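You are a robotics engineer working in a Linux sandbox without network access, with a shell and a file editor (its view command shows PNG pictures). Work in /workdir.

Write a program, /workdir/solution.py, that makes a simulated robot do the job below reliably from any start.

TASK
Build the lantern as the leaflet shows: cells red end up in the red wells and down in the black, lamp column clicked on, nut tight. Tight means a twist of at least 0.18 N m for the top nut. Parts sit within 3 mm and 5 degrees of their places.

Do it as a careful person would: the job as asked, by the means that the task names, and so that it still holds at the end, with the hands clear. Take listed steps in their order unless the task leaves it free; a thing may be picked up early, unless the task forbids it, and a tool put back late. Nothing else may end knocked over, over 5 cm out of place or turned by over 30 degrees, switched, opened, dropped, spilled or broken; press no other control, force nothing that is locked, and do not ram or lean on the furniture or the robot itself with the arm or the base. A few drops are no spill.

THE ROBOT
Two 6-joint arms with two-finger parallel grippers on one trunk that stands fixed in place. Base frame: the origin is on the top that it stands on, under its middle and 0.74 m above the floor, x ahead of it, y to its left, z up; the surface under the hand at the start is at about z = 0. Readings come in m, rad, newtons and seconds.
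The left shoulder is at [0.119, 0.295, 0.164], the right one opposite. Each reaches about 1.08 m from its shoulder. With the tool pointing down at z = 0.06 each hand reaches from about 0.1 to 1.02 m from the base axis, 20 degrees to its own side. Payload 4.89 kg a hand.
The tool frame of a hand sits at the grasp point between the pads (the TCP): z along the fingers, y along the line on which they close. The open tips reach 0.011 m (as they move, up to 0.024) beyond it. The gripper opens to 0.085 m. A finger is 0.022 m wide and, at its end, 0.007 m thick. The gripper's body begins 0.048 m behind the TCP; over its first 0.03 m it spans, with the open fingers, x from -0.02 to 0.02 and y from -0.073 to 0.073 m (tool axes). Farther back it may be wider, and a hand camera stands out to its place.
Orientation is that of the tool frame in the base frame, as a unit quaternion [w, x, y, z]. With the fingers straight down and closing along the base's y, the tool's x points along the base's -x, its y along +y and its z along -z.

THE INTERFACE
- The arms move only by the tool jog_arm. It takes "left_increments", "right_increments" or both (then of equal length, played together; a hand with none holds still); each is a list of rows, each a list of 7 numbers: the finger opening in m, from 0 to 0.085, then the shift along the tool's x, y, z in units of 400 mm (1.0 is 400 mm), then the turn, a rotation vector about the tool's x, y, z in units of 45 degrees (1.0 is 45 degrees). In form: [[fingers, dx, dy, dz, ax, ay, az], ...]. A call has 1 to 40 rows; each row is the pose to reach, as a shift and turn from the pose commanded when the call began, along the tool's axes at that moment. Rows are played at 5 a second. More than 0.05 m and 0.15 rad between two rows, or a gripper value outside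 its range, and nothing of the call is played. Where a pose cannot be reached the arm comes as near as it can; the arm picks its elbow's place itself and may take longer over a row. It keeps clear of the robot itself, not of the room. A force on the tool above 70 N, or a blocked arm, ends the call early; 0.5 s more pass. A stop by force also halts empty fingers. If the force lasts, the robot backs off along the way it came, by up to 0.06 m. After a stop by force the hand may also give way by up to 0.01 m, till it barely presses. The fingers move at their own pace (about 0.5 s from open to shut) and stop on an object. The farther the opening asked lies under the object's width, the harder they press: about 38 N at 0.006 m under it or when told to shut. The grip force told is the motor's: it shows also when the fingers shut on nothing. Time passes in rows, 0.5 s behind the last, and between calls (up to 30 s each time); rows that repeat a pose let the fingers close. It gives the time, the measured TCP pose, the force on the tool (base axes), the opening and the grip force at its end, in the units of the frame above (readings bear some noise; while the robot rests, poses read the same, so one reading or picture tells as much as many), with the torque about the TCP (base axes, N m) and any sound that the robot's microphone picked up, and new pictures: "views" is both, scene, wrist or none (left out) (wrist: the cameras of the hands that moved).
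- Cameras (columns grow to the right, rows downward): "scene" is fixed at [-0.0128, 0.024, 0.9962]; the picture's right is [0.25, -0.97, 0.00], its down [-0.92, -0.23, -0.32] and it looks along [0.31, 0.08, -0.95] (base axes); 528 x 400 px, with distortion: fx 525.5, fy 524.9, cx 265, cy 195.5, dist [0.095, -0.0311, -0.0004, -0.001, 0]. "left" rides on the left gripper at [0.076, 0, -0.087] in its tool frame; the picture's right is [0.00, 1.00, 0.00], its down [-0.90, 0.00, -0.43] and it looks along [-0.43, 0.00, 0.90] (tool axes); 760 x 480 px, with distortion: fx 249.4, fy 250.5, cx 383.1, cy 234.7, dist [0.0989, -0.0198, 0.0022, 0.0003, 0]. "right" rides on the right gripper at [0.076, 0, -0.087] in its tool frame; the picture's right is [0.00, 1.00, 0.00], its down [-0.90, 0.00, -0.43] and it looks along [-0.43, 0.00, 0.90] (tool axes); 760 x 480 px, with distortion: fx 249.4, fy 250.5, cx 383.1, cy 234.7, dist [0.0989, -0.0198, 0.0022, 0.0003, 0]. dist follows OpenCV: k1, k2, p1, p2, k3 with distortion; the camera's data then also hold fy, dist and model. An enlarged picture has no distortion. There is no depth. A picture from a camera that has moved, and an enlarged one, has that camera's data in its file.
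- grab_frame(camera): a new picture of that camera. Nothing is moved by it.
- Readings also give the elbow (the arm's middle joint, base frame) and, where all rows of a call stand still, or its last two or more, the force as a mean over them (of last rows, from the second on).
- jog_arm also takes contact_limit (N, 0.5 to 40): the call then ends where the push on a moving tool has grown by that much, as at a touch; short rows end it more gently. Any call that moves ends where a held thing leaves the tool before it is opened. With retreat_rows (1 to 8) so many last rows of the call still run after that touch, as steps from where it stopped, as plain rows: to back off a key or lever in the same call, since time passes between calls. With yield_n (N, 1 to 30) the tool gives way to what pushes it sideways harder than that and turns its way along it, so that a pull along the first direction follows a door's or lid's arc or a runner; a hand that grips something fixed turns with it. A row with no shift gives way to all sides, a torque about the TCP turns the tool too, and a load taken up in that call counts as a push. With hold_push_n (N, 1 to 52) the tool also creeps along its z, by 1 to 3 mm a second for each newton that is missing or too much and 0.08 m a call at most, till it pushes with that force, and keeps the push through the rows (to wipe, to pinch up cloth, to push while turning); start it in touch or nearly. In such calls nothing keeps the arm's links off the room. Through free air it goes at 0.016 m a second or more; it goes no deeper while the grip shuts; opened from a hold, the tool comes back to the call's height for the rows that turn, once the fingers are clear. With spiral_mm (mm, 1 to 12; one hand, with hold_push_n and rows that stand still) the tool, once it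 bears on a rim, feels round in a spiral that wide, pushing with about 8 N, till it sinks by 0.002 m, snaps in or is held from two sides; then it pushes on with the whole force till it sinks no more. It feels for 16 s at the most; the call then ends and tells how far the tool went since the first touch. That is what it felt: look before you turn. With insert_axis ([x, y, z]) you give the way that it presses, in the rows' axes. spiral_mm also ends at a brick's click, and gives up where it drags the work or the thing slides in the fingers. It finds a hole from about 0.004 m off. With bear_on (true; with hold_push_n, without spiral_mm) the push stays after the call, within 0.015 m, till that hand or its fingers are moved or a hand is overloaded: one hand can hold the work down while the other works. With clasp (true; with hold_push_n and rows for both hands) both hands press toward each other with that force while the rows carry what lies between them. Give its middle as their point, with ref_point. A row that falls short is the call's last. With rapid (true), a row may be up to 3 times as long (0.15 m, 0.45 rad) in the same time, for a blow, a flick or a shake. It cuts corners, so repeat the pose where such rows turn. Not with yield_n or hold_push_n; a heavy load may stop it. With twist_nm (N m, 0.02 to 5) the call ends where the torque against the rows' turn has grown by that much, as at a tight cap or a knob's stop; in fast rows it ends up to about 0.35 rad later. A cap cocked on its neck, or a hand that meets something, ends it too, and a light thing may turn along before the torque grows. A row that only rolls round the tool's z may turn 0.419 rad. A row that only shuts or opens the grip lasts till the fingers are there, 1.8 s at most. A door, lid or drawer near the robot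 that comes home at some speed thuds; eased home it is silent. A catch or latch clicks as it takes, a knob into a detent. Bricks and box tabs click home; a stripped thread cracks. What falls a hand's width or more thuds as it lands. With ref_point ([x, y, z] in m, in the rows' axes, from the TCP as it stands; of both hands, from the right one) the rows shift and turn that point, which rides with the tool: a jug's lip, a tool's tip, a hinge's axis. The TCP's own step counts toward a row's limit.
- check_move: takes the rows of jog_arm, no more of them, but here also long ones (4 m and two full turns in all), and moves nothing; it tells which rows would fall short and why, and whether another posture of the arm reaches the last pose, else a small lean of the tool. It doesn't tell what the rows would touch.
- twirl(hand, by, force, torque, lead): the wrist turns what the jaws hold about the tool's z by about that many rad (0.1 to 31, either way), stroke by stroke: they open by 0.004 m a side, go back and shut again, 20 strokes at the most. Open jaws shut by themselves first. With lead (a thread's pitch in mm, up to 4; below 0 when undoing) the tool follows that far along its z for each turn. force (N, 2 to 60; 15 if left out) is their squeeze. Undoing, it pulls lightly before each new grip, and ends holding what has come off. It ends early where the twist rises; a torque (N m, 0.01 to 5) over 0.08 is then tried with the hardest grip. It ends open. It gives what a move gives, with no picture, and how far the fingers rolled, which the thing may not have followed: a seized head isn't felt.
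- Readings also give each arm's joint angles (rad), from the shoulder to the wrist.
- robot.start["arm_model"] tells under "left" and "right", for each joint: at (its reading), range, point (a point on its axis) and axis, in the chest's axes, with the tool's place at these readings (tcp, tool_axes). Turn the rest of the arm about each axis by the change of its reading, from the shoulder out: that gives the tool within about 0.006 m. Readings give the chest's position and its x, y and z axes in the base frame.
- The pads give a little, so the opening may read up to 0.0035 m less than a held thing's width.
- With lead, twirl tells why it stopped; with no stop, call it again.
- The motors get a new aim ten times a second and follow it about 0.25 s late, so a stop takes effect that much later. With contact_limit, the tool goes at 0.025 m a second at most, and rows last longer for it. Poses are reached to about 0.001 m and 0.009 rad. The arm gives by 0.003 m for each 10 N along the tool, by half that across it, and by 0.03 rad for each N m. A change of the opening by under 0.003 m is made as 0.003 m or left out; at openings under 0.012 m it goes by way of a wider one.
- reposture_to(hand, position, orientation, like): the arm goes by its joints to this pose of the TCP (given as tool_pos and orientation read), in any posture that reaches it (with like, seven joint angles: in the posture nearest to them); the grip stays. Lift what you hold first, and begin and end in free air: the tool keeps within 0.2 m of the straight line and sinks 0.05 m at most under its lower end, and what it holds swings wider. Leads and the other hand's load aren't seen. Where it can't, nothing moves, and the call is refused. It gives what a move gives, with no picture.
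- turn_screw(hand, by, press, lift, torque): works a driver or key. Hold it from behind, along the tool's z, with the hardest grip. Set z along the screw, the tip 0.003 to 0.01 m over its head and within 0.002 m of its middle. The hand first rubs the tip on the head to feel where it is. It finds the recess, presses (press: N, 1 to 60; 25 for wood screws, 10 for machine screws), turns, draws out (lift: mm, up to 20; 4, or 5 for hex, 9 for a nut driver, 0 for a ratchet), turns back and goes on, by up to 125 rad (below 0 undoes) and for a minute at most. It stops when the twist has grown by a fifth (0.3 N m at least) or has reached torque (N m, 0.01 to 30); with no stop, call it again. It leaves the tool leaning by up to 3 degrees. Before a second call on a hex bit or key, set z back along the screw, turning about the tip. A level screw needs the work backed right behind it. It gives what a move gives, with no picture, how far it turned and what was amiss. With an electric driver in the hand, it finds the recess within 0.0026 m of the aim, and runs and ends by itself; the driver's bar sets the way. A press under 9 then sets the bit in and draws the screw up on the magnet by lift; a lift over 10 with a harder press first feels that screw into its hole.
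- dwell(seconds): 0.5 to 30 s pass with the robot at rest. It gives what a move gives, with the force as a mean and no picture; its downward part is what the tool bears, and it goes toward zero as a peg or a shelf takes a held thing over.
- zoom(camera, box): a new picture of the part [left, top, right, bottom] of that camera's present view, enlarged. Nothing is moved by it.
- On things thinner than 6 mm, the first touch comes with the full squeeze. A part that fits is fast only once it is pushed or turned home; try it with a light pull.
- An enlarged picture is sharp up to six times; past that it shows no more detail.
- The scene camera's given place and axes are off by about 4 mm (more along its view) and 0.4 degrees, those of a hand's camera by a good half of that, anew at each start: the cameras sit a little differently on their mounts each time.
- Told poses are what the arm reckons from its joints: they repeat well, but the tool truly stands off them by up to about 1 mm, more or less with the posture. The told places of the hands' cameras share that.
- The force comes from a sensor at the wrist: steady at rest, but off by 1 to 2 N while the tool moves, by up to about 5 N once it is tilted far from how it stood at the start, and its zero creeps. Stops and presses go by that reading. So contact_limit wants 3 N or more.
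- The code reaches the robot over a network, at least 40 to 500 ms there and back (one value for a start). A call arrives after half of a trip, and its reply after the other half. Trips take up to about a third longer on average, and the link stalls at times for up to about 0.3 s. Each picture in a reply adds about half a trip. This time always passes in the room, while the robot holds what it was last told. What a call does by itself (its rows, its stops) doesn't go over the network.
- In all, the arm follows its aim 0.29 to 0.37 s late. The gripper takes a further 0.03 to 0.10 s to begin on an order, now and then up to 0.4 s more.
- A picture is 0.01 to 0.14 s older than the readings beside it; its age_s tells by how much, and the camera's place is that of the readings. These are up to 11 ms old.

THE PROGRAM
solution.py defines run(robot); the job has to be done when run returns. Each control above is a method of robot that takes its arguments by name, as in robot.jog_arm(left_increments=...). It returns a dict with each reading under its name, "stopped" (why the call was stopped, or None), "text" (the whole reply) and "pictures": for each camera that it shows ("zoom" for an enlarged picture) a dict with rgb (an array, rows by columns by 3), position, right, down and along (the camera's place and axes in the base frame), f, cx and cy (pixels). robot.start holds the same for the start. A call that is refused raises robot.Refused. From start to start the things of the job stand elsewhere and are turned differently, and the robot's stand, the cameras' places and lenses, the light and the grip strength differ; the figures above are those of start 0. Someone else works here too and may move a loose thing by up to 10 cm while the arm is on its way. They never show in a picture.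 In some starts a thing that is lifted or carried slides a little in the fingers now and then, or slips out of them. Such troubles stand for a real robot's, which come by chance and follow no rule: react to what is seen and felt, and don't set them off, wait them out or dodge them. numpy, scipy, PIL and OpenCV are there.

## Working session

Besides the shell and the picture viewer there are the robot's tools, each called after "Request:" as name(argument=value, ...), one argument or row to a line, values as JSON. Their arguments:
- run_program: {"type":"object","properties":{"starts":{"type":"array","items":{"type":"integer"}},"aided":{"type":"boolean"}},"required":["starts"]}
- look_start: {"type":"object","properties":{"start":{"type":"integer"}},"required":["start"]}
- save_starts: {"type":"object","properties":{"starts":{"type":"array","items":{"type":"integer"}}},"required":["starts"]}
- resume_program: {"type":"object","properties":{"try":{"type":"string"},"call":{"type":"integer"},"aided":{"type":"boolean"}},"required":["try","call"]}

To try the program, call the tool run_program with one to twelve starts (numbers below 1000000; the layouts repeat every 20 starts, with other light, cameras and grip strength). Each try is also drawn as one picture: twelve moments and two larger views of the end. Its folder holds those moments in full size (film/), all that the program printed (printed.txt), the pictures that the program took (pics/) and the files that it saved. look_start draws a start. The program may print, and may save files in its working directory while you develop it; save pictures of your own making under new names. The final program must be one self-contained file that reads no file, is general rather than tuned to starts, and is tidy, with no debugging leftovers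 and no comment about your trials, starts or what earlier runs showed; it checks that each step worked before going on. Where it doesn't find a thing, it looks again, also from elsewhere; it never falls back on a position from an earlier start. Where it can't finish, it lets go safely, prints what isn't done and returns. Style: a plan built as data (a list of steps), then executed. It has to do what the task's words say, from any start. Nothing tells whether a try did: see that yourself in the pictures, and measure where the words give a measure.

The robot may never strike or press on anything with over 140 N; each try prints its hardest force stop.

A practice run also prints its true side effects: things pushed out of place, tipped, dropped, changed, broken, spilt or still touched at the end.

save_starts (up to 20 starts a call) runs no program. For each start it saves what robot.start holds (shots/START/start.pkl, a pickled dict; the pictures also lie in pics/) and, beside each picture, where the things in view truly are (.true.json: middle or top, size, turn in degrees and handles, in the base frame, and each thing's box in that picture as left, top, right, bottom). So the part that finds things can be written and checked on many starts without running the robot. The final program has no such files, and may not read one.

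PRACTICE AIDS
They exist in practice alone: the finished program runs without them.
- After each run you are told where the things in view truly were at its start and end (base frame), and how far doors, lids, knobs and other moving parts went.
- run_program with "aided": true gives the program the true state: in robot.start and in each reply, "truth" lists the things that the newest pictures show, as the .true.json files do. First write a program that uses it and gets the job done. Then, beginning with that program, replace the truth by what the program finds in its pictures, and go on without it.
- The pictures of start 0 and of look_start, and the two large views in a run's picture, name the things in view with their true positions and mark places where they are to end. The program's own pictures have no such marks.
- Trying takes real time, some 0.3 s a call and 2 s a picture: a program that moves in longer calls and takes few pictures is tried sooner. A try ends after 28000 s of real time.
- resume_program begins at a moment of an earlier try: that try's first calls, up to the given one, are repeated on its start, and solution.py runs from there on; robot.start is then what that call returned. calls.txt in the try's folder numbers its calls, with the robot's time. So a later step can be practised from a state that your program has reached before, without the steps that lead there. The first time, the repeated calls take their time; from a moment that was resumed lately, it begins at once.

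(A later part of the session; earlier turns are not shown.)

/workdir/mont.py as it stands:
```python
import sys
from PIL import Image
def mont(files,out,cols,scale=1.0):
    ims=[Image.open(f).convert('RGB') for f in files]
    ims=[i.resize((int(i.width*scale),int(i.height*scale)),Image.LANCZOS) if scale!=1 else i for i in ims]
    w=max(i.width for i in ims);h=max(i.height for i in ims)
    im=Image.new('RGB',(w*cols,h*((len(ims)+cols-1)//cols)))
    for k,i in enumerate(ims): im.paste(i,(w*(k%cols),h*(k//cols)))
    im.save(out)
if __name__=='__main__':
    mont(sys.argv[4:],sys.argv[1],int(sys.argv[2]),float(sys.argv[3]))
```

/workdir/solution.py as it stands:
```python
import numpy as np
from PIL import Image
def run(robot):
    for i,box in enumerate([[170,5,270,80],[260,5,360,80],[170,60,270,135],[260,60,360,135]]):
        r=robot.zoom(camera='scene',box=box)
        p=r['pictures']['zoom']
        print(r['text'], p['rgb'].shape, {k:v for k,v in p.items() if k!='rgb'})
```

View /workdir/m.png

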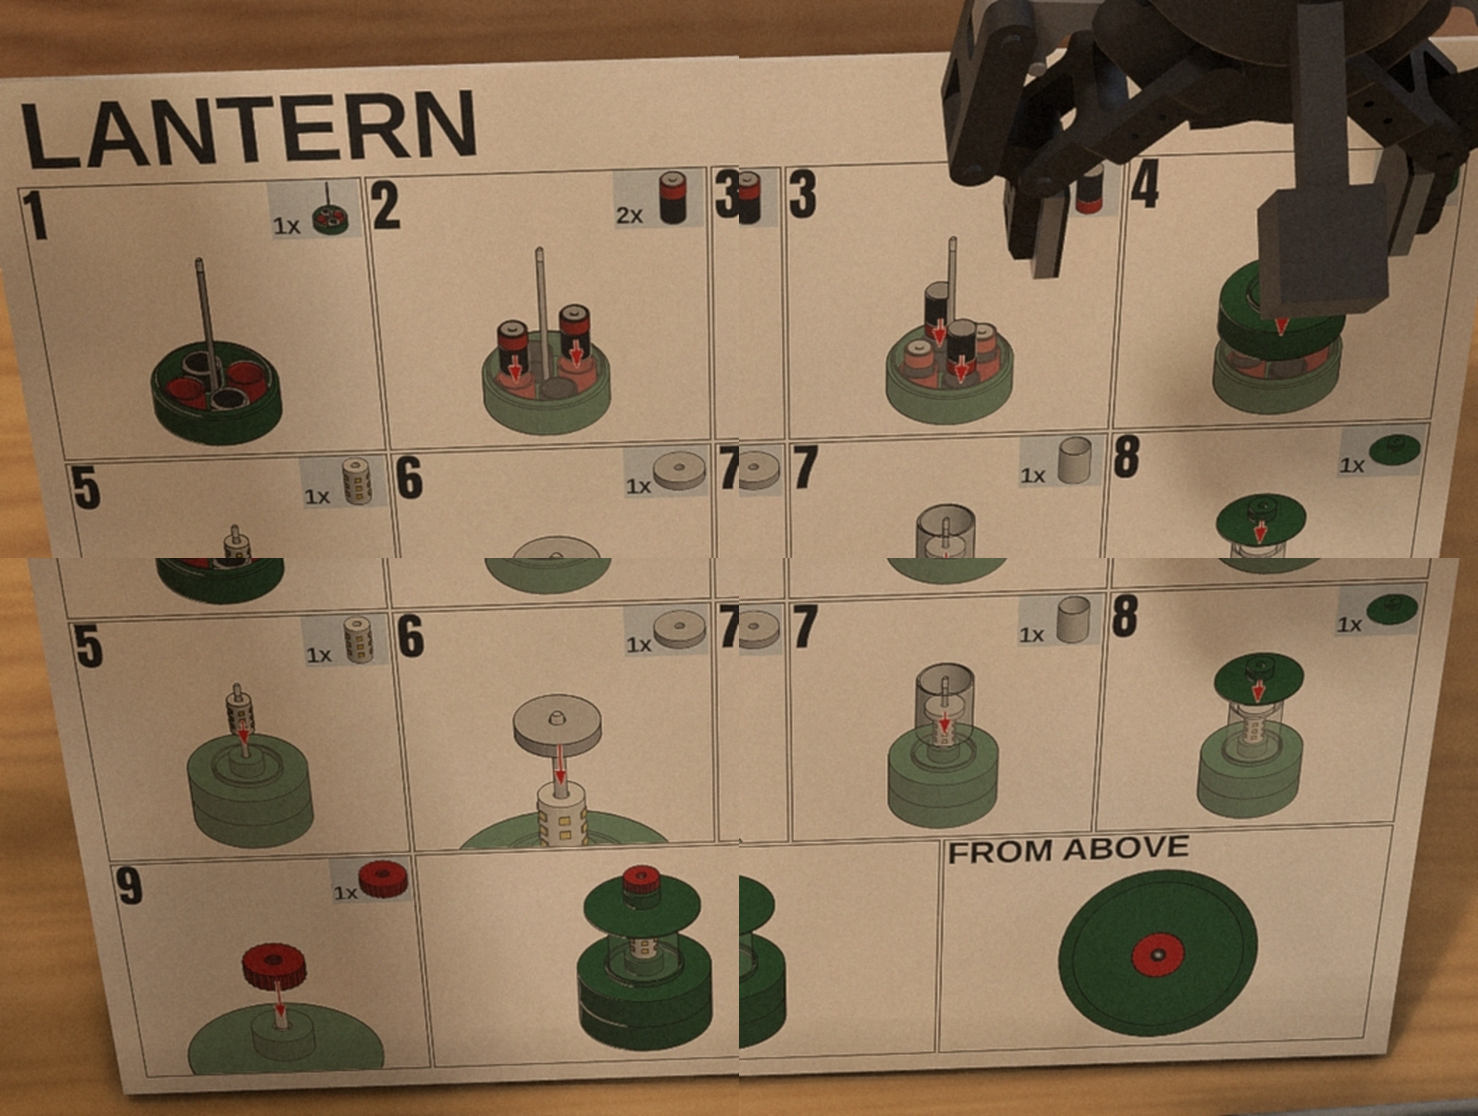

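```bash
cd /workdir; python3 - <<'E'
import pickle,numpy as np,cv2
from scipy.spatial.transform import Rotation as Ro
np.set_printoptions(precision=4,suppress=True,linewidth=200)
ims=[]
for s in range(20):
    d=pickle.load(open(f'shots/{s}/start.pkl','rb'))
    for h in ['left','right']:
        p=d['pictures'][h]; q=d[h+'_orientation']; R=Ro.from_quat(q[1:]+q[:1]).as_matrix()
        print(s,h,R.T@(p['position']-d[h+'_tool_pos']),R.T@p['right'],R.T@p['along'],p['f'],p['fy'],p['cx'],p['cy'],p['dist'])
        if h=='left': ims.append(cv2.resize(p['rgb'][255:335,220:540],None,fx=1,fy=1))
from PIL import Image
Image.fromarray(np.vstack([np.hstack(ims[i*4:i*4+4]) for i in range(5)])).save('m.png')
E
```

```text
0 left [ 0.0755 -0.0009 -0.0886] [-0.0015  1.      0.0004] [-0.4325 -0.001   0.9016] 249.4 250.5 383.1 234.7 [ 0.0989 -0.0198  0.0022  0.0003  0.    ]
0 right [ 0.0747  0.0008 -0.0865] [-0.0014  1.      0.0014] [-0.432  -0.0019  0.9019] 249.4 250.5 383.1 234.7 [ 0.0989 -0.0198  0.0022  0.0003  0.    ]
1 left [ 0.0757 -0.001  -0.0886] [-0.0003  1.      0.0004] [-0.4307 -0.0005  0.9025] 249.4 250.5 383.1 234.7 [ 0.0989 -0.0198  0.0022  0.0003  0.    ]
1 right [ 0.0748  0.0006 -0.0866] [ 0.0009  1.     -0.0008] [-0.4297  0.0011  0.903 ] 249.4 250.5 383.1 234.7 [ 0.0989 -0.0198  0.0022  0.0003  0.    ]
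2 left [ 0.0755 -0.001  -0.0885] [ 0.0016  1.     -0.0021] [-0.4311  0.0025  0.9023] 249.4 250.5 383.1 234.7 [ 0.0989 -0.0198  0.0022  0.0003  0.    ]
2 right [ 0.0746  0.0008 -0.0865] [ 0.0003  1.     -0.0015] [-0.4309  0.0015  0.9024] 249.4 250.5 383.1 234.7 [ 0.0989 -0.0198  0.0022  0.0003  0.    ]
3 left [ 0.0753 -0.0009 -0.0884] [0.0002 1.     0.0012] [-0.4304 -0.0009  0.9026] 249.4 250.5 383.1 234.7 [ 0.0989 -0.0198  0.0022  0.0003  0.    ]
3 right [ 0.0746  0.0005 -0.0869] [0.0008 1.     0.0014] [-0.4289 -0.0008  0.9034] 249.4 250.5 383.1 234.7 [ 0.0989 -0.0198  0.0022  0.0003  0.    ]
4 left [ 0.0755 -0.0012 -0.0886] [0.0005 1.     0.0009] [-0.4294 -0.0006  0.9031] 249.4 250.5 383.1 234.7 [ 0.0989 -0.0198  0.0022  0.0003  0.    ]
4 right [ 0.0749  0.0008 -0.0869] [ 0.0019  1.     -0.0006] [-0.4292  0.0013  0.9032] 249.4 250.5 383.1 234.7 [ 0.0989 -0.0198  0.0022  0.0003  0.    ]
5 left [ 0.0754 -0.001  -0.0882] [0.0001 1.     0.0026] [-0.432  -0.0023  0.9018] 249.4 250.5 383.1 234.7 [ 0.0989 -0.0198  0.0022  0.0003  0.    ]
5 right [ 0.0749  0.0007 -0.0866] [-0.0004  1.      0.0031] [-0.4312 -0.0029  0.9023] 249.4 250.5 383.1 234.7 [ 0.0989 -0.0198  0.0022  0.0003  0.    ]
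6 left [ 0.0756 -0.0008 -0.0883] [-0.0013  1.      0.0009] [-0.4301 -0.0012  0.9028] 249.4 250.5 383.1 234.7 [ 0.0989 -0.0198  0.0022  0.0003  0.    ]
6 right [ 0.0751  0.0007 -0.0868] [-0.0007  1.      0.0011] [-0.43   -0.0013  0.9029] 249.4 250.5 383.1 234.7 [ 0.0989 -0.0198  0.0022  0.0003  0.    ]
7 left [ 0.0759 -0.0011 -0.0881] [0.0012 1.     0.0019] [-0.4309 -0.0012  0.9023] 249.4 250.5 383.1 234.7 [ 0.0989 -0.0198  0.0022  0.0003  0.    ]
7 right [ 0.0748  0.0007 -0.0866] [-0.0006  1.      0.0015] [-0.4295 -0.0016  0.9031] 249.4 250.5 383.1 234.7 [ 0.0989 -0.0198  0.0022  0.0003  0.    ]
8 left [ 0.0755 -0.0013 -0.0886] [0.0006 1.     0.0025] [-0.4316 -0.002   0.902 ] 249.4 250.5 383.1 234.7 [ 0.0989 -0.0198  0.0022  0.0003  0.    ]
8 right [ 0.0749  0.0008 -0.087 ] [-0.0013  1.      0.0018] [-0.4309 -0.0023  0.9024] 249.4 250.5 383.1 234.7 [ 0.0989 -0.0198  0.0022  0.0003  0.    ]
9 left [ 0.0754 -0.0009 -0.0883] [-0.0003  1.     -0.0016] [-0.4269  0.0013  0.9044] 249.4 250.5 383.1 234.7 [ 0.0989 -0.0198  0.0022  0.0003  0.    ]
9 right [ 0.0745  0.0009 -0.0864] [ 0.0002  1.     -0.0005] [-0.4281  0.0007  0.9037] 249.4 250.5 383.1 234.7 [ 0.0989 -0.0198  0.0022  0.0003  0.    ]
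10 left [ 0.0758 -0.001  -0.0883] [0.     1.     0.0004] [-0.4305 -0.0004  0.9027] 249.4 250.5 383.1 234.7 [ 0.0989 -0.0198  0.0022  0.0003  0.    ]
10 right [ 0.0745  0.0009 -0.087 ] [-0.0007  1.     -0.0001] [-0.4289 -0.0002  0.9033] 249.4 250.5 383.1 234.7 [ 0.0989 -0.0198  0.0022  0.0003  0.    ]
11 left [ 0.0755 -0.0009 -0.0884] [-0.0001  1.      0.0004] [-0.4307 -0.0004  0.9025] 249.4 250.5 383.1 234.7 [ 0.0989 -0.0198  0.0022  0.0003  0.    ]
11 right [ 0.0749  0.0005 -0.0869] [0.0001 1.     0.0006] [-0.4306 -0.0006  0.9026] 249.4 250.5 383.1 234.7 [ 0.0989 -0.0198  0.0022  0.0003  0.    ]
12 left [ 0.0754 -0.0008 -0.0883] [ 0.0003  1.     -0.0001] [-0.431   0.0002  0.9023] 249.4 250.5 383.1 234.7 [ 0.0989 -0.0198  0.0022  0.0003  0.    ]
12 right [ 0.0747  0.0008 -0.0862] [ 0.0001  1.     -0.0016] [-0.4309  0.0014  0.9024] 249.4 250.5 383.1 234.7 [ 0.0989 -0.0198  0.0022  0.0003  0.    ]
13 left [ 0.0756 -0.0012 -0.0885] [ 0.0007  1.     -0.0002] [-0.4311  0.0004  0.9024] 249.4 250.5 383.1 234.7 [ 0.0989 -0.0198  0.0022  0.0003  0.    ]
13 right [ 0.0746  0.0006 -0.0868] [ 0.0012  1.     -0.0012] [-0.4308  0.0017  0.9025] 249.4 250.5 383.1 234.7 [ 0.0989 -0.0198  0.0022  0.0003  0.    ]
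14 left [ 0.0756 -0.0009 -0.0882] [ 0.0014  1.     -0.0003] [-0.4307  0.0009  0.9024] 249.4 250.5 383.1 234.7 [ 0.0989 -0.0198  0.0022  0.0003  0.    ]
14 right [ 0.0748  0.0008 -0.0866] [ 0.0012  1.     -0.0007] [-0.4302  0.0012  0.9028] 249.4 250.5 383.1 234.7 [ 0.0989 -0.0198  0.0022  0.0003  0.    ]
15 left [ 0.0755 -0.001  -0.0885] [0.0008 1.     0.0007] [-0.4298 -0.0002  0.9029] 249.4 250.5 383.1 234.7 [ 0.0989 -0.0198  0.0022  0.0003  0.    ]
15 right [ 0.0749  0.0009 -0.0865] [0.0004 1.     0.0015] [-0.4306 -0.0013  0.9025] 249.4 250.5 383.1 234.7 [ 0.0989 -0.0198  0.0022  0.0003  0.    ]
16 left [ 0.0758 -0.0012 -0.0883] [ 0.0001  1.     -0.0013] [-0.4317  0.0013  0.902 ] 249.4 250.5 383.1 234.7 [ 0.0989 -0.0198  0.0022  0.0003  0.    ]
16 right [ 0.0751  0.0008 -0.0868] [-0.0005  1.      0.0001] [-0.4306 -0.0003  0.9026] 249.4 250.5 383.1 234.7 [ 0.0989 -0.0198  0.0022  0.0003  0.    ]
17 left [ 0.0754 -0.0008 -0.0882] [-0.0002  1.      0.0004] [-0.4307 -0.0004  0.9024] 249.4 250.5 383.1 234.7 [ 0.0989 -0.0198  0.0022  0.0003  0.    ]
17 right [ 0.075   0.0009 -0.0866] [0.0015 1.     0.0019] [-0.4313 -0.001   0.9022] 249.4 250.5 383.1 234.7 [ 0.0989 -0.0198  0.0022  0.0003  0.    ]
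18 left [ 0.0752 -0.0008 -0.0882] [0.0003 1.     0.    ] [-0.4306  0.0002  0.9025] 249.4 250.5 383.1 234.7 [ 0.0989 -0.0198  0.0022  0.0003  0.    ]
18 right [ 0.0749  0.0009 -0.0866] [-0.0003  1.      0.0001] [-0.4309 -0.0002  0.9024] 249.4 250.5 383.1 234.7 [ 0.0989 -0.0198  0.0022  0.0003  0.    ]
19 left [ 0.0755 -0.0013 -0.0888] [ 0.0005  1.     -0.0007] [-0.4297  0.0009  0.9031] 249.4 250.5 383.1 234.7 [ 0.0989 -0.0198  0.0022  0.0003  0.    ]
19 right [ 0.0752  0.0007 -0.0868] [ 0.0003  1.     -0.0011] [-0.4305  0.0012  0.9026] 249.4 250.5 383.1 234.7 [ 0.0989 -0.0198  0.0022  0.0003  0.    ]
```

View /workdir/m.png

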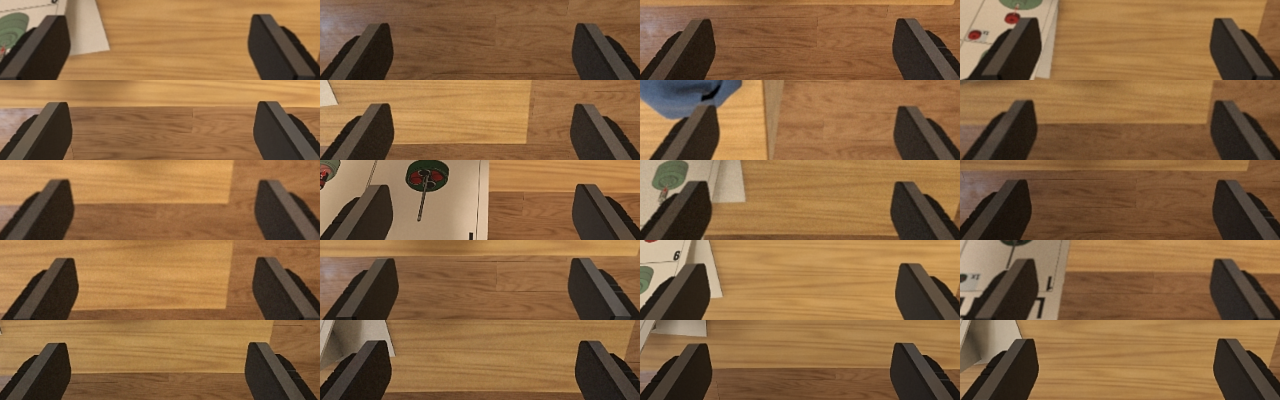

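```bash
mkdir -p /workdir/dev; cd /workdir; cat > dev/base.py <<'E'
import pickle
import numpy as np, cv2
from scipy.spatial.transform import Rotation as Ro
np.set_printoptions(precision=4,suppress=True,linewidth=200)
def Rq(q): return Ro.from_quat([q[1],q[2],q[3],q[0]]).as_matrix()
def Rz(a): return Ro.from_rotvec([0,0,a]).as_matrix()
def Ry(a): return Ro.from_rotvec([0,a,0]).as_matrix()
def Rx(a): return Ro.from_rotvec([a,0,0]).as_matrix()
DOWN=np.diag([-1.,1,-1])
def att(az,tilt=0):
    """az: the way the camera faces (deg); tilt>0 leans the fingers that way (camera low)"""
    return Rz(np.radians(az))@Ry(-np.radians(tilt))@DOWN
class H:
    def __init__(s,robot,name):
        s.r=robot;s.n=name;s.st=robot.start;s.g=0.085
        if s.st[name+'_grasp_force']>5: s.g=0.0
    @property
    def p(s): return np.array(s.st[s.n+'_tool_pos'])
    @property
    def R(s): return Rq(s.st[s.n+'_orientation'])
    @property
    def F(s): return np.array(s.st[s.n+'_contact_force'])
    @property
    def T(s): return np.array(s.st[s.n+'_torque'])
    @property
    def gap(s): return s.st[s.n+'_finger_gap']
    @property
    def q(s): return np.array(s.st[s.n+'_joint angles'])
    def jog(s,rows,**k):
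        s.st=s.r.jog_arm(**{s.n+'_increments':[[float(x) for x in r] for r in rows]},**k)
        return s.st
    def go(s,p=None,R=None,step=0.04,astep=0.13,hold=0,**k):
        p=s.p if p is None else np.array(p,float); R=s.R if R is None else R
        while True:
            d=s.R.T@(p-s.p); w=Ro.from_matrix(s.R.T@R).as_rotvec()
            n=int(max(1,np.ceil(np.linalg.norm(d)/step),np.ceil(np.linalg.norm(w)/astep)))
            rows=[[s.g,*(d*i/n/0.4),*(w*i/n/(np.pi/4))] for i in range(1,min(n,36)+1)]
            rows+=[rows[-1]]*hold
            r=s.jog(rows,**k)
            if n<=36 or r['stopped']: break
        print(s.n,'go',p,'at',s.p,'aerr',Ro.from_matrix(R.T@s.R).as_rotvec(),'F',s.F,'T',s.T,'q',s.q,'gap',s.gap,r['stopped'])
        return r
    def grip(s,g):
        s.g=g; r=s.jog([[g,0,0,0,0,0,0]]*2); print(s.n,'grip',g,s.gap,r[s.n+'_grasp_force'],s.F,r['stopped']); return r
    def pic(s): return s.r.grab_frame(camera=s.n)['pictures'][s.n]
def project(pic,P):
    P=np.atleast_2d(P)-pic['position']
    c=np.stack([P@pic['right'],P@pic['down'],P@pic['along']],-1)
    x=c[:,0]/c[:,2];y=c[:,1]/c[:,2]
    if 'dist' in pic:
        k1,k2,p1,p2,k3=pic['dist'];r2=x*x+y*y;f=1+k1*r2+k2*r2*r2+k3*r2**3
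        x,y=x*f+2*p1*x*y+p2*(r2+2*x*x),y*f+p1*(r2+2*y*y)+2*p2*x*y
    return np.stack([pic['f']*x+pic['cx'],pic.get('fy',pic['f'])*y+pic['cy']],-1)
def zoom_at(robot,pic,cam,P,z):
    u=project(pic,P)[0];h,w=pic['rgb'].shape[:2];a,b=w/z/2,h/z/2
    u=np.clip(u,[a,b],[w-a,h-b])
    return robot.zoom(camera=cam,box=[float(u[0]-a),float(u[1]-b),float(u[0]+a),float(u[1]+b)])['pictures']['zoom']
def truth(r,name): return [t for t in r['truth'] if t['name']==name]
E
cat > dev/e1.py <<'E'
def run(robot):
    L=H(robot,'left');Rr=H(robot,'right')
    print(robot.start.get('truth'))
    base=np.array([0.344,-0.032,0])
    # right hand looks at the right tray and the base
    Rr.go([0.40,-0.2,0.33],att(0))
    Rr.go([0.40,-0.19,0.20],att(0))
    p=Rr.pic()
    zoom_at(robot,p,'right',[0.287,-0.192,0.04],3)
    zoom_at(robot,p,'right',[0.411,-0.23,0.03],3)
    zoom_at(robot,p,'right',[0.285,-0.315,0.04],3)
    Rr.go([0.40,-0.19,0.27],att(0))
    Rr.go([0.42,-0.032,0.27],att(0))
    p=Rr.pic()
    zoom_at(robot,p,'right',[0.344,-0.032,0.03],4)
    Rr.go([0.35,-0.25,0.30],att(90,0))
    Rr.go([0.344,-0.13,0.16],att(90,45))
    p=Rr.pic()
    zoom_at(robot,p,'right',[0.344,-0.032,0.03],3)
    zoom_at(robot,p,'right',[0.344,-0.032,0.165],6)
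    L.go([0.42,0.2,0.3],att(0))
    L.go([0.40,0.18,0.10],att(0))
    p=L.pic()
    zoom_at(robot,p,'left',[0.38,0.235,0.04],6)
    zoom_at(robot,p,'left',[0.38,0.135,0.02],6)
    zoom_at(robot,p,'left',[0.29,0.12,0.02],6)
    zoom_at(robot,p,'left',[0.32,0.175,0.04],6)
    L.go([0.344,0.08,0.2],att(0))
    Rr.st=L.st
    p=Rr.pic()
    L.go([0.344,0.08,0.2],att(-90))
    p=Rr.pic()
    L.grip(0.026)
    p=Rr.pic()
E
cat dev/base.py dev/e1.py > solution.py
```

```text
(no output)
```

Request:
run_program(
  starts=[15],
  aided=true,
)

```text
start 15: the program ran to its end; ended at 30 s after 28 calls; force stops 0; side effects: none; picture: runs/004_start15/film.png
truly, at the start (base frame, m): lantern base middle [0.344, -0.032, 0.091], turned 31.0 degrees; lantern cell middle [0.26, 0.235, 0.031], turned -180.0 degrees; lantern cell middle [0.26, 0.175, 0.031], turned -180.0 degrees; lantern cell middle [0.32, 0.235, 0.031], turned -180.0 degrees; lantern cell middle [0.32, 0.175, 0.031], turned -180.0 degrees; cell cover middle [0.287, -0.192, 0.032], turned 180.0 degrees; reflector cone middle [0.29, 0.12, 0.014], turned -180.0 degrees; lantern globe middle [0.285, -0.315, 0.044], turned 180.0 degrees; lantern hood middle [0.411, -0.23, 0.022], turned 180.0 degrees; lamp column middle [0.38, 0.235, 0.026], turned -180.0 degrees; top nut middle [0.38, 0.135, 0.014], turned -180.0 degrees; lantern leaflet middle [0.596, -0.002, 0.133], turned -92.0 degrees; blue shorts middle [0.421, 0.491, 0.034], its own corners (two of the hem, then the upper outer ends) [[0.431, 0.537, 0.001], [0.302, 0.528, 0.001], [0.303, 0.424, 0.005], [0.451, 0.398, 0.002]], the middle of its top edge [0.345, 0.471, 0.001], 18% lying open; globe tray middle [0.345, -0.25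, 0.007], turned -90.0 degrees; cell tray middle [0.32, 0.18, 0.007], turned -90.0 degrees
truly, at the end (base frame, m): lantern base middle [0.344, -0.032, 0.091], turned 31.0 degrees; lantern cell middle [0.26, 0.235, 0.031], turned -180.0 degrees; lantern cell middle [0.26, 0.175, 0.031], turned -180.0 degrees; lantern cell middle [0.32, 0.235, 0.031], turned -180.0 degrees; lantern cell middle [0.32, 0.175, 0.031], turned -180.0 degrees; cell cover middle [0.287, -0.192, 0.032], turned 180.0 degrees; reflector cone middle [0.29, 0.12, 0.014], turned -180.0 degrees; lantern globe middle [0.285, -0.315, 0.044], turned 180.0 degrees; lantern hood middle [0.411, -0.23, 0.022], turned 180.0 degrees; lamp column middle [0.38, 0.235, 0.026], turned -180.0 degrees; top nut middle [0.38, 0.135, 0.014], turned -180.0 degrees; globe tray middle [0.345, -0.25, 0.007], turned -90.0 degrees; cell tray middle [0.32, 0.18, 0.007], turned -90.0 degrees; lantern leaflet middle [0.596, -0.002, 0.133], turned -92.0 degrees
 0.003], [0.526, 0.436, 0.001], [0.495, 0.584, 0.034], [0.272, 0.529, 0.002]], 'top_z': 0.115, 'own_corners': [[0.431, 0.537, 0.001], [0.302, 0.528, 0.001], [0.303, 0.424, 0.005], [0.451, 0.398, 0.002]], 'lies_open': 0.18, 'neck': [0.345, 0.471, 0.001]}, {'name': 'globe tray', 'centre': [0.345, -0.25, 0.007], 'size': [0.25, 0.25, 0.014], 'yaw': -90.0, 'tilt': 0, 'foot_top_z': [0.0, 0.014]}, {'name': 'cell tray', 'centre': [0.32, 0.18, 0.007], 'size': [0.19, 0.2, 0.014], 'yaw': -90.0, 'tilt': 0, 'foot_top_z': [0.0, 0.014]}]
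right go [ 0.4  -0.2   0.33] at [ 0.3994 -0.2005  0.3295] aerr [-0.004 -0.004  0.   ] F [-0.3  0.  -0.4] T [ 0.01 -0.03  0.  ] q [ 0.234 -0.265  0.     1.843  1.581  1.569  0.236] gap 0.0853 None
right go [ 0.4  -0.19  0.2 ] at [ 0.4003 -0.1901  0.2005] aerr [0.006 0.004 0.   ] F [ 0.2 -0.2  0.2] T [0.04 0.03 0.01] q [ 0.264 -0.182  0.     2.115  1.929  1.574  0.265] gap 0.0853 None
right go [ 0.4  -0.19  0.27] at [ 0.3994 -0.1904  0.2703] aerr [0.004 0.    0.002] F [-0.1  0.1 -0.6] T [-0.01 -0.02 -0.01] q [ 0.264 -0.234  0.     1.972  1.735  1.574  0.265] gap 0.0853 None
right go [ 0.42  -0.032  0.27 ] at [ 0.4203 -0.0311  0.2704] aerr [-0.004  0.002  0.   ] F [-0.2 -0.1 -0.3] T [ 0.01 -0.04  0.  ] q [0.565 0.066 0.    1.698 1.765 1.567 0.567] gap 0.0853 None
right go [ 0.35 -0.25  0.3 ] at [ 0.3501 -0.2507  0.2995] aerr [ 0.0014 -0.0014 -0.0014] F [-0.5 -0.1  0.1] T [ 0.01 -0.06  0.  ] q [ 0.117 -0.449  0.     2.033  1.587  1.569 -1.457] gap 0.0853 None
right go [ 0.344 -0.13   0.16 ] at [ 0.344  -0.1302  0.1603] aerr [-0.0018  0.0031 -0.0008] F [-0.7  0.3  1.1] T [-0.1  -0.11  0.  ] q [-0.052 -0.339  0.     2.527  2.135  0.791 -1.648] gap 0.0853 None
left go [0.42 0.2  0.3 ] at [0.42   0.2002 0.2999] aerr [ 0.    -0.002  0.   ] F [-0.7  0.9 -0.3] T [-0.13 -0.07 -0.02] q [ 0.225 -0.215  0.     1.881  1.669  1.571  0.225] gap 0.0853 None
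left go [0.4  0.18 0.1 ] at [0.3993 0.1794 0.1002] aerr [0. 0. 0.] F [-0.6  0.1  0.9] T [-0.02 -0.08  0.  ] q [ 0.29  -0.026  0.     2.278  2.251  1.571  0.29 ] gap 0.0853 None
left go [0.344 0.08  0.2  ] at [0.3437 0.0798 0.2011] aerr [-0.002 -0.004  0.   ] F [-0.7  0.9 -0.2] T [-0.12 -0.09 -0.01] q [ 0.571 -0.101  0.     2.047  1.95   1.574  0.571] gap 0.0853 None
left go [0.344 0.08  0.2  ] at [0.3447 0.0802 0.1995] aerr [0.0042 0.0014 0.0028] F [-1.1  0.1 -0.6] T [-0.01 -0.15  0.  ] q [ 0.565 -0.096  0.     2.046  1.946  1.571 -1.009] gap 0.0853 None
left grip 0.026 0.0265 0.0 [-0.9  0.3 -0.6] None
```

```bash
cd /workdir; ls runs/004_start15/pics/*.png | xargs -n1 basename | tr '\n' ' '; P=runs/004_start15/pics; F=($(ls $P/*.png | grep -v 000_)); python3 mont.py m0.png 2 1 ${F[@]:0:6};  python3 mont.py m1.png 2 1 ${F[@]:6:3} ${F[@]:14:3}; python3 mont.py m2.png 2 1 ${F[@]:9:5}
```

```text
000_left.png 000_right.png 000_scene.png 003_right.png 004_zoom.png 005_zoom.png 006_zoom.png 010_right.png 011_zoom.png 015_right.png 016_zoom.png 017_zoom.png 021_left.png 022_zoom.png 023_zoom.png 024_zoom.png 025_zoom.png 028_right.png 030_right.png 033_right.png 
```

View /workdir/m0.png

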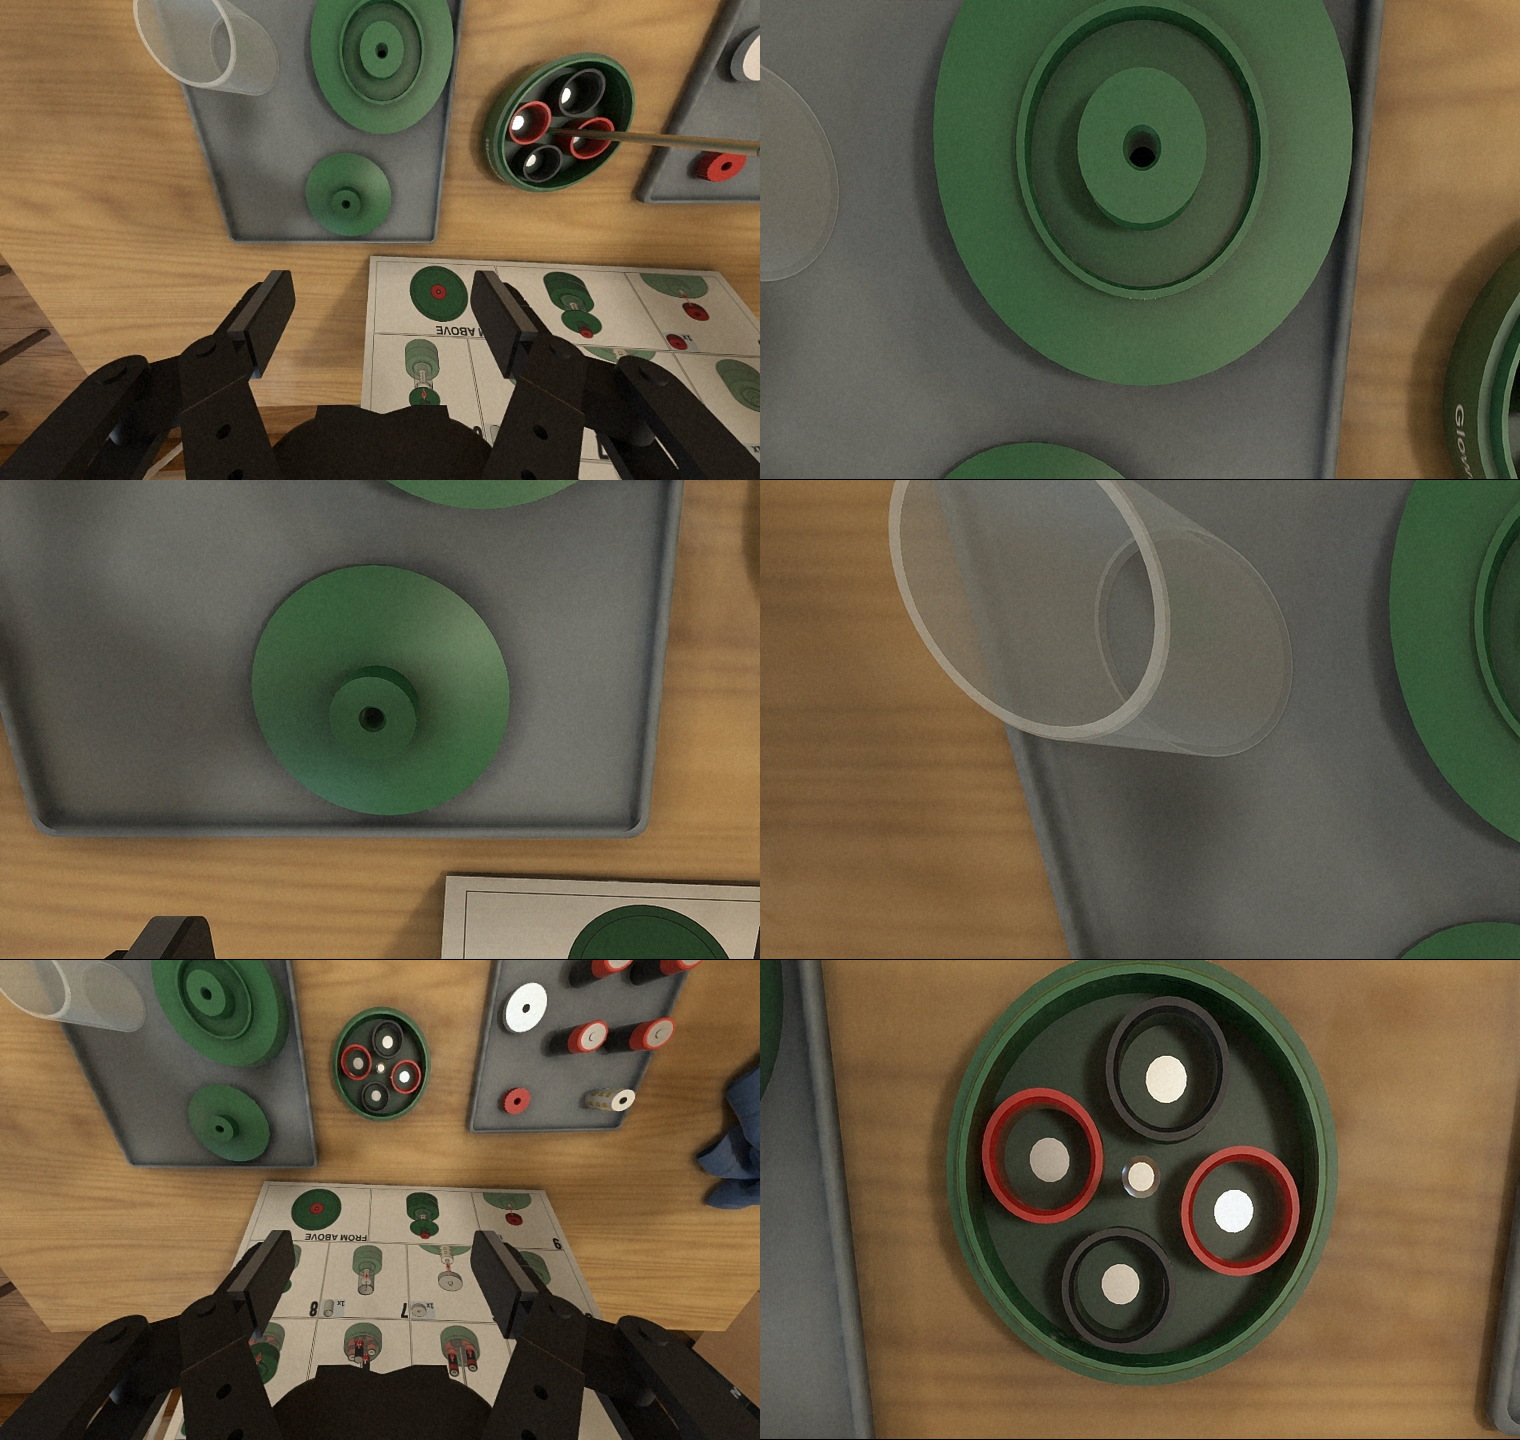

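View /workdir/m1.png

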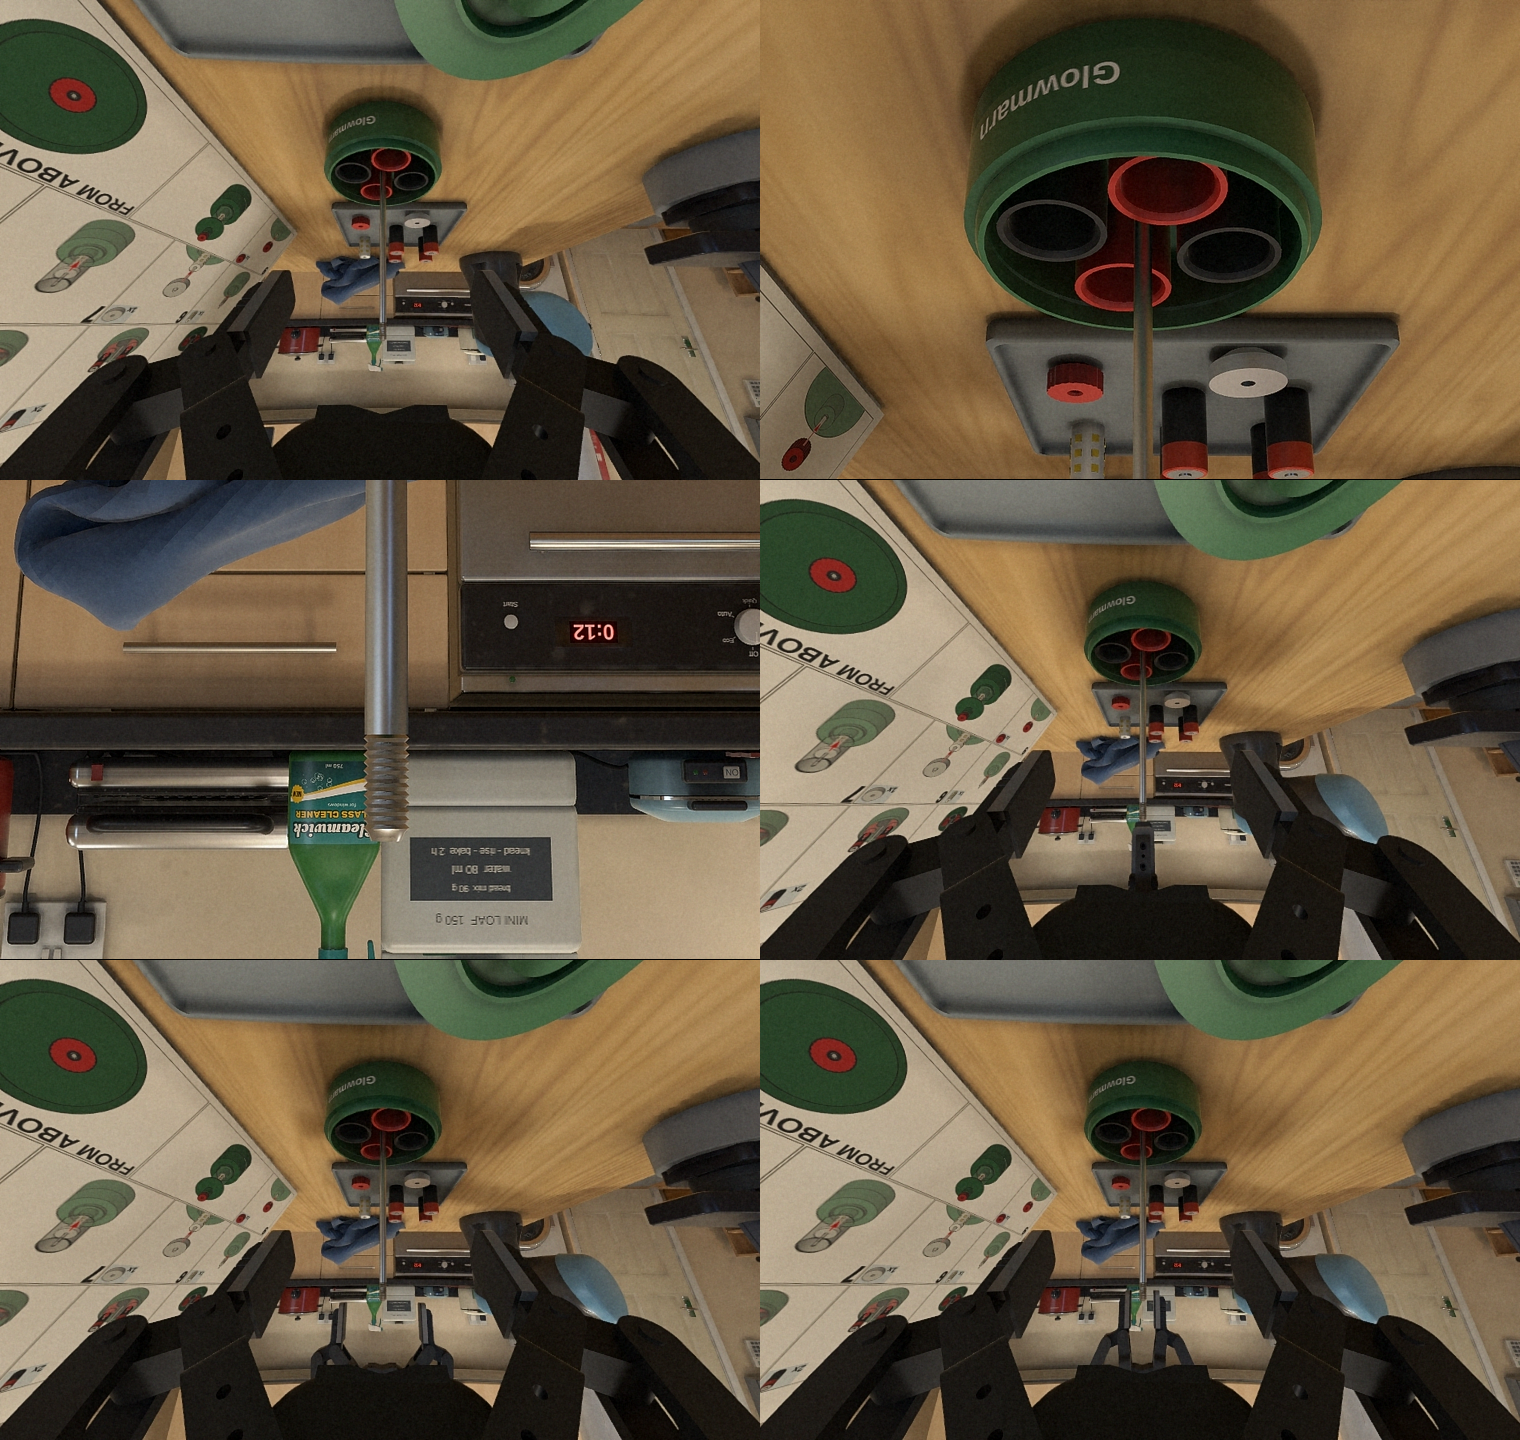

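View /workdir/m2.png

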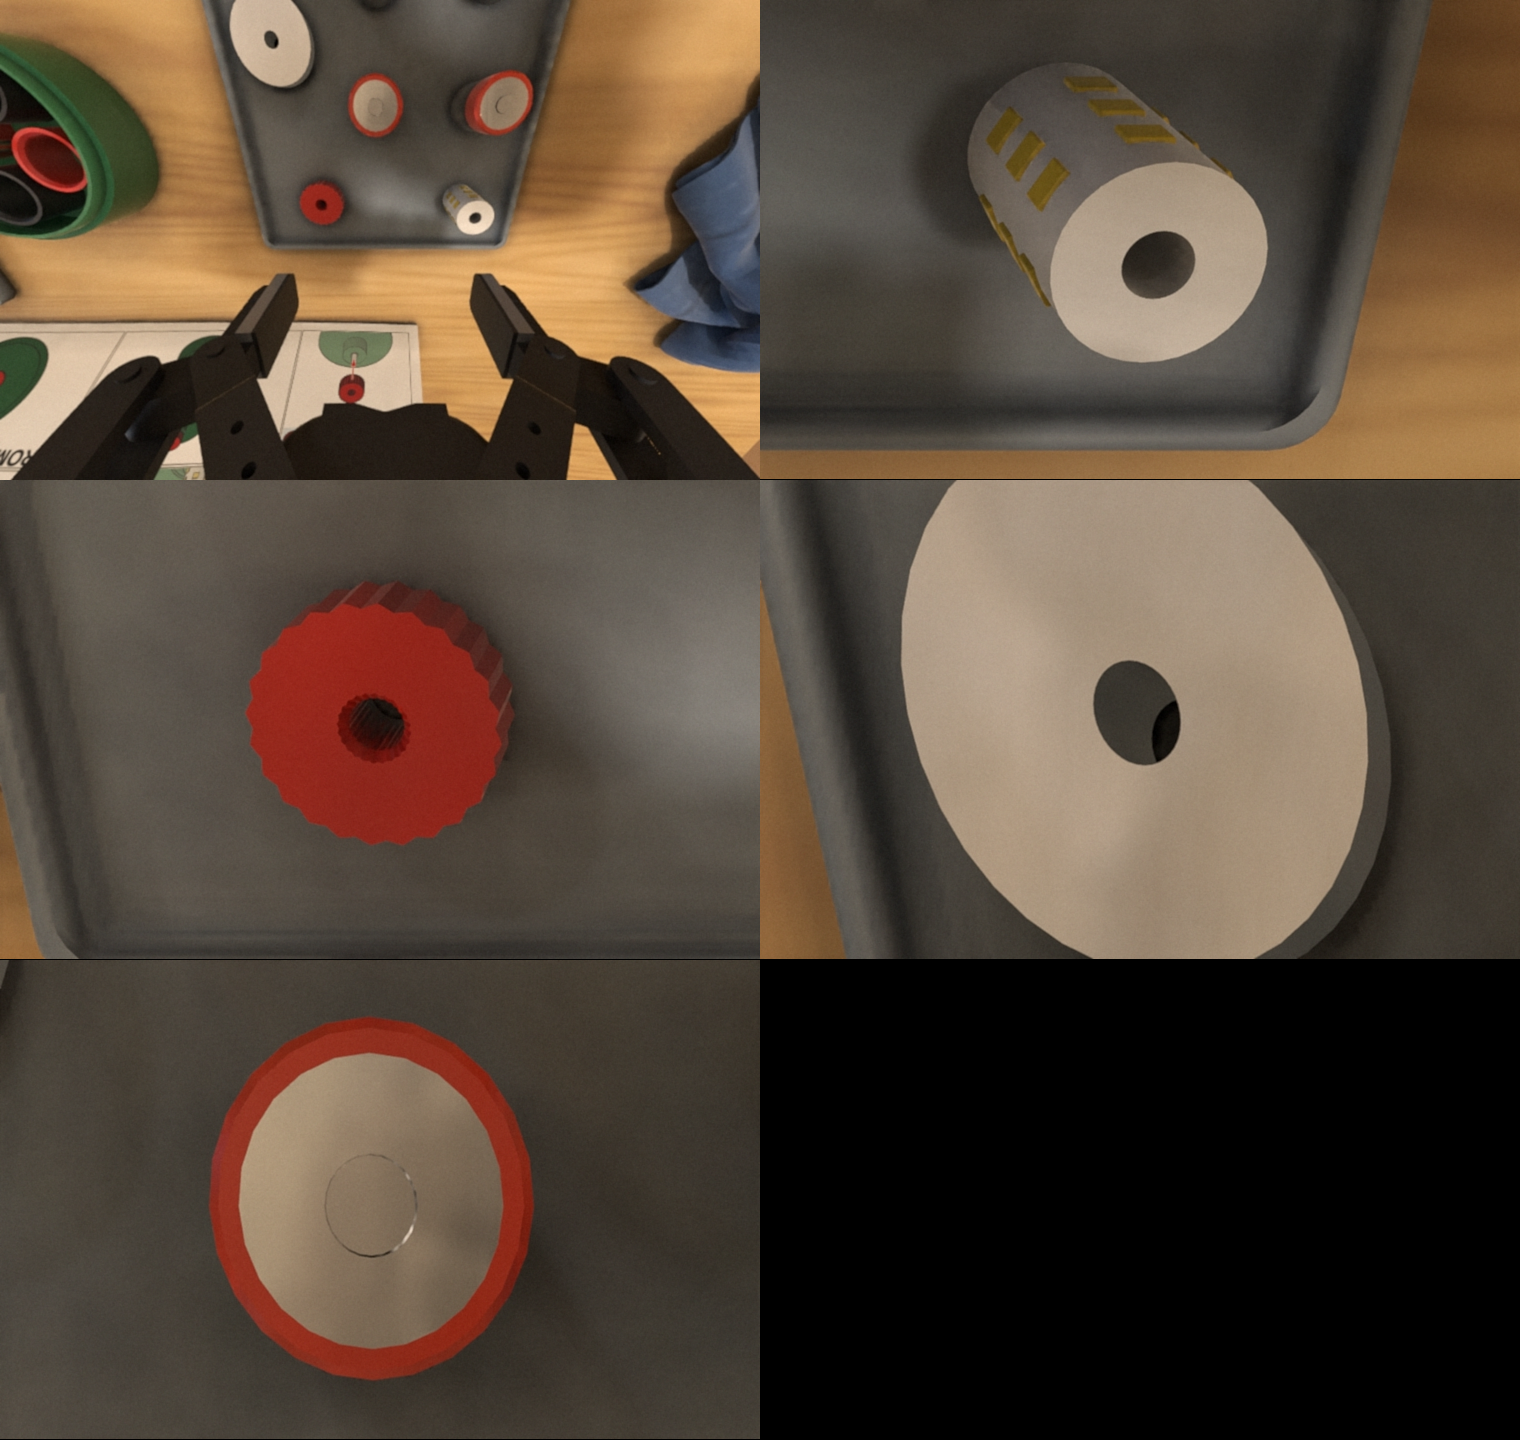

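```bash
cd /workdir; cat > dev/t1.py <<'E'
exec(open('dev/base.py').read())
from PIL import Image
ims=[]
for s in [18,12,10,1,13,2]:
    d=pickle.load(open(f'shots/{s}/start.pkl','rb'));p=d['pictures']['scene']
    im=cv2.resize(p['rgb'],None,fx=1.4,fy=1.4)
    for x in np.arange(-0.4,0.11,0.1):
        for z in np.arange(0,1.0,0.1):
            P=np.array([x,0,z])
            if (P-p['position'])@p['along']<0.15: continue
            u=project(p,P)[0]*1.4
            if abs(u).max()<2000: cv2.circle(im,tuple(int(a) for a in u),3 if abs(x)>1e-6 else 4,(255,0,0) if abs(x)<1e-6 else (0,255,0),-1)
    ims.append(im)
Image.fromarray(np.vstack([np.hstack(ims[:2]),np.hstack(ims[2:4])])).save('m.png')
E
python3 dev/t1.py
```

```text
(no output)
```

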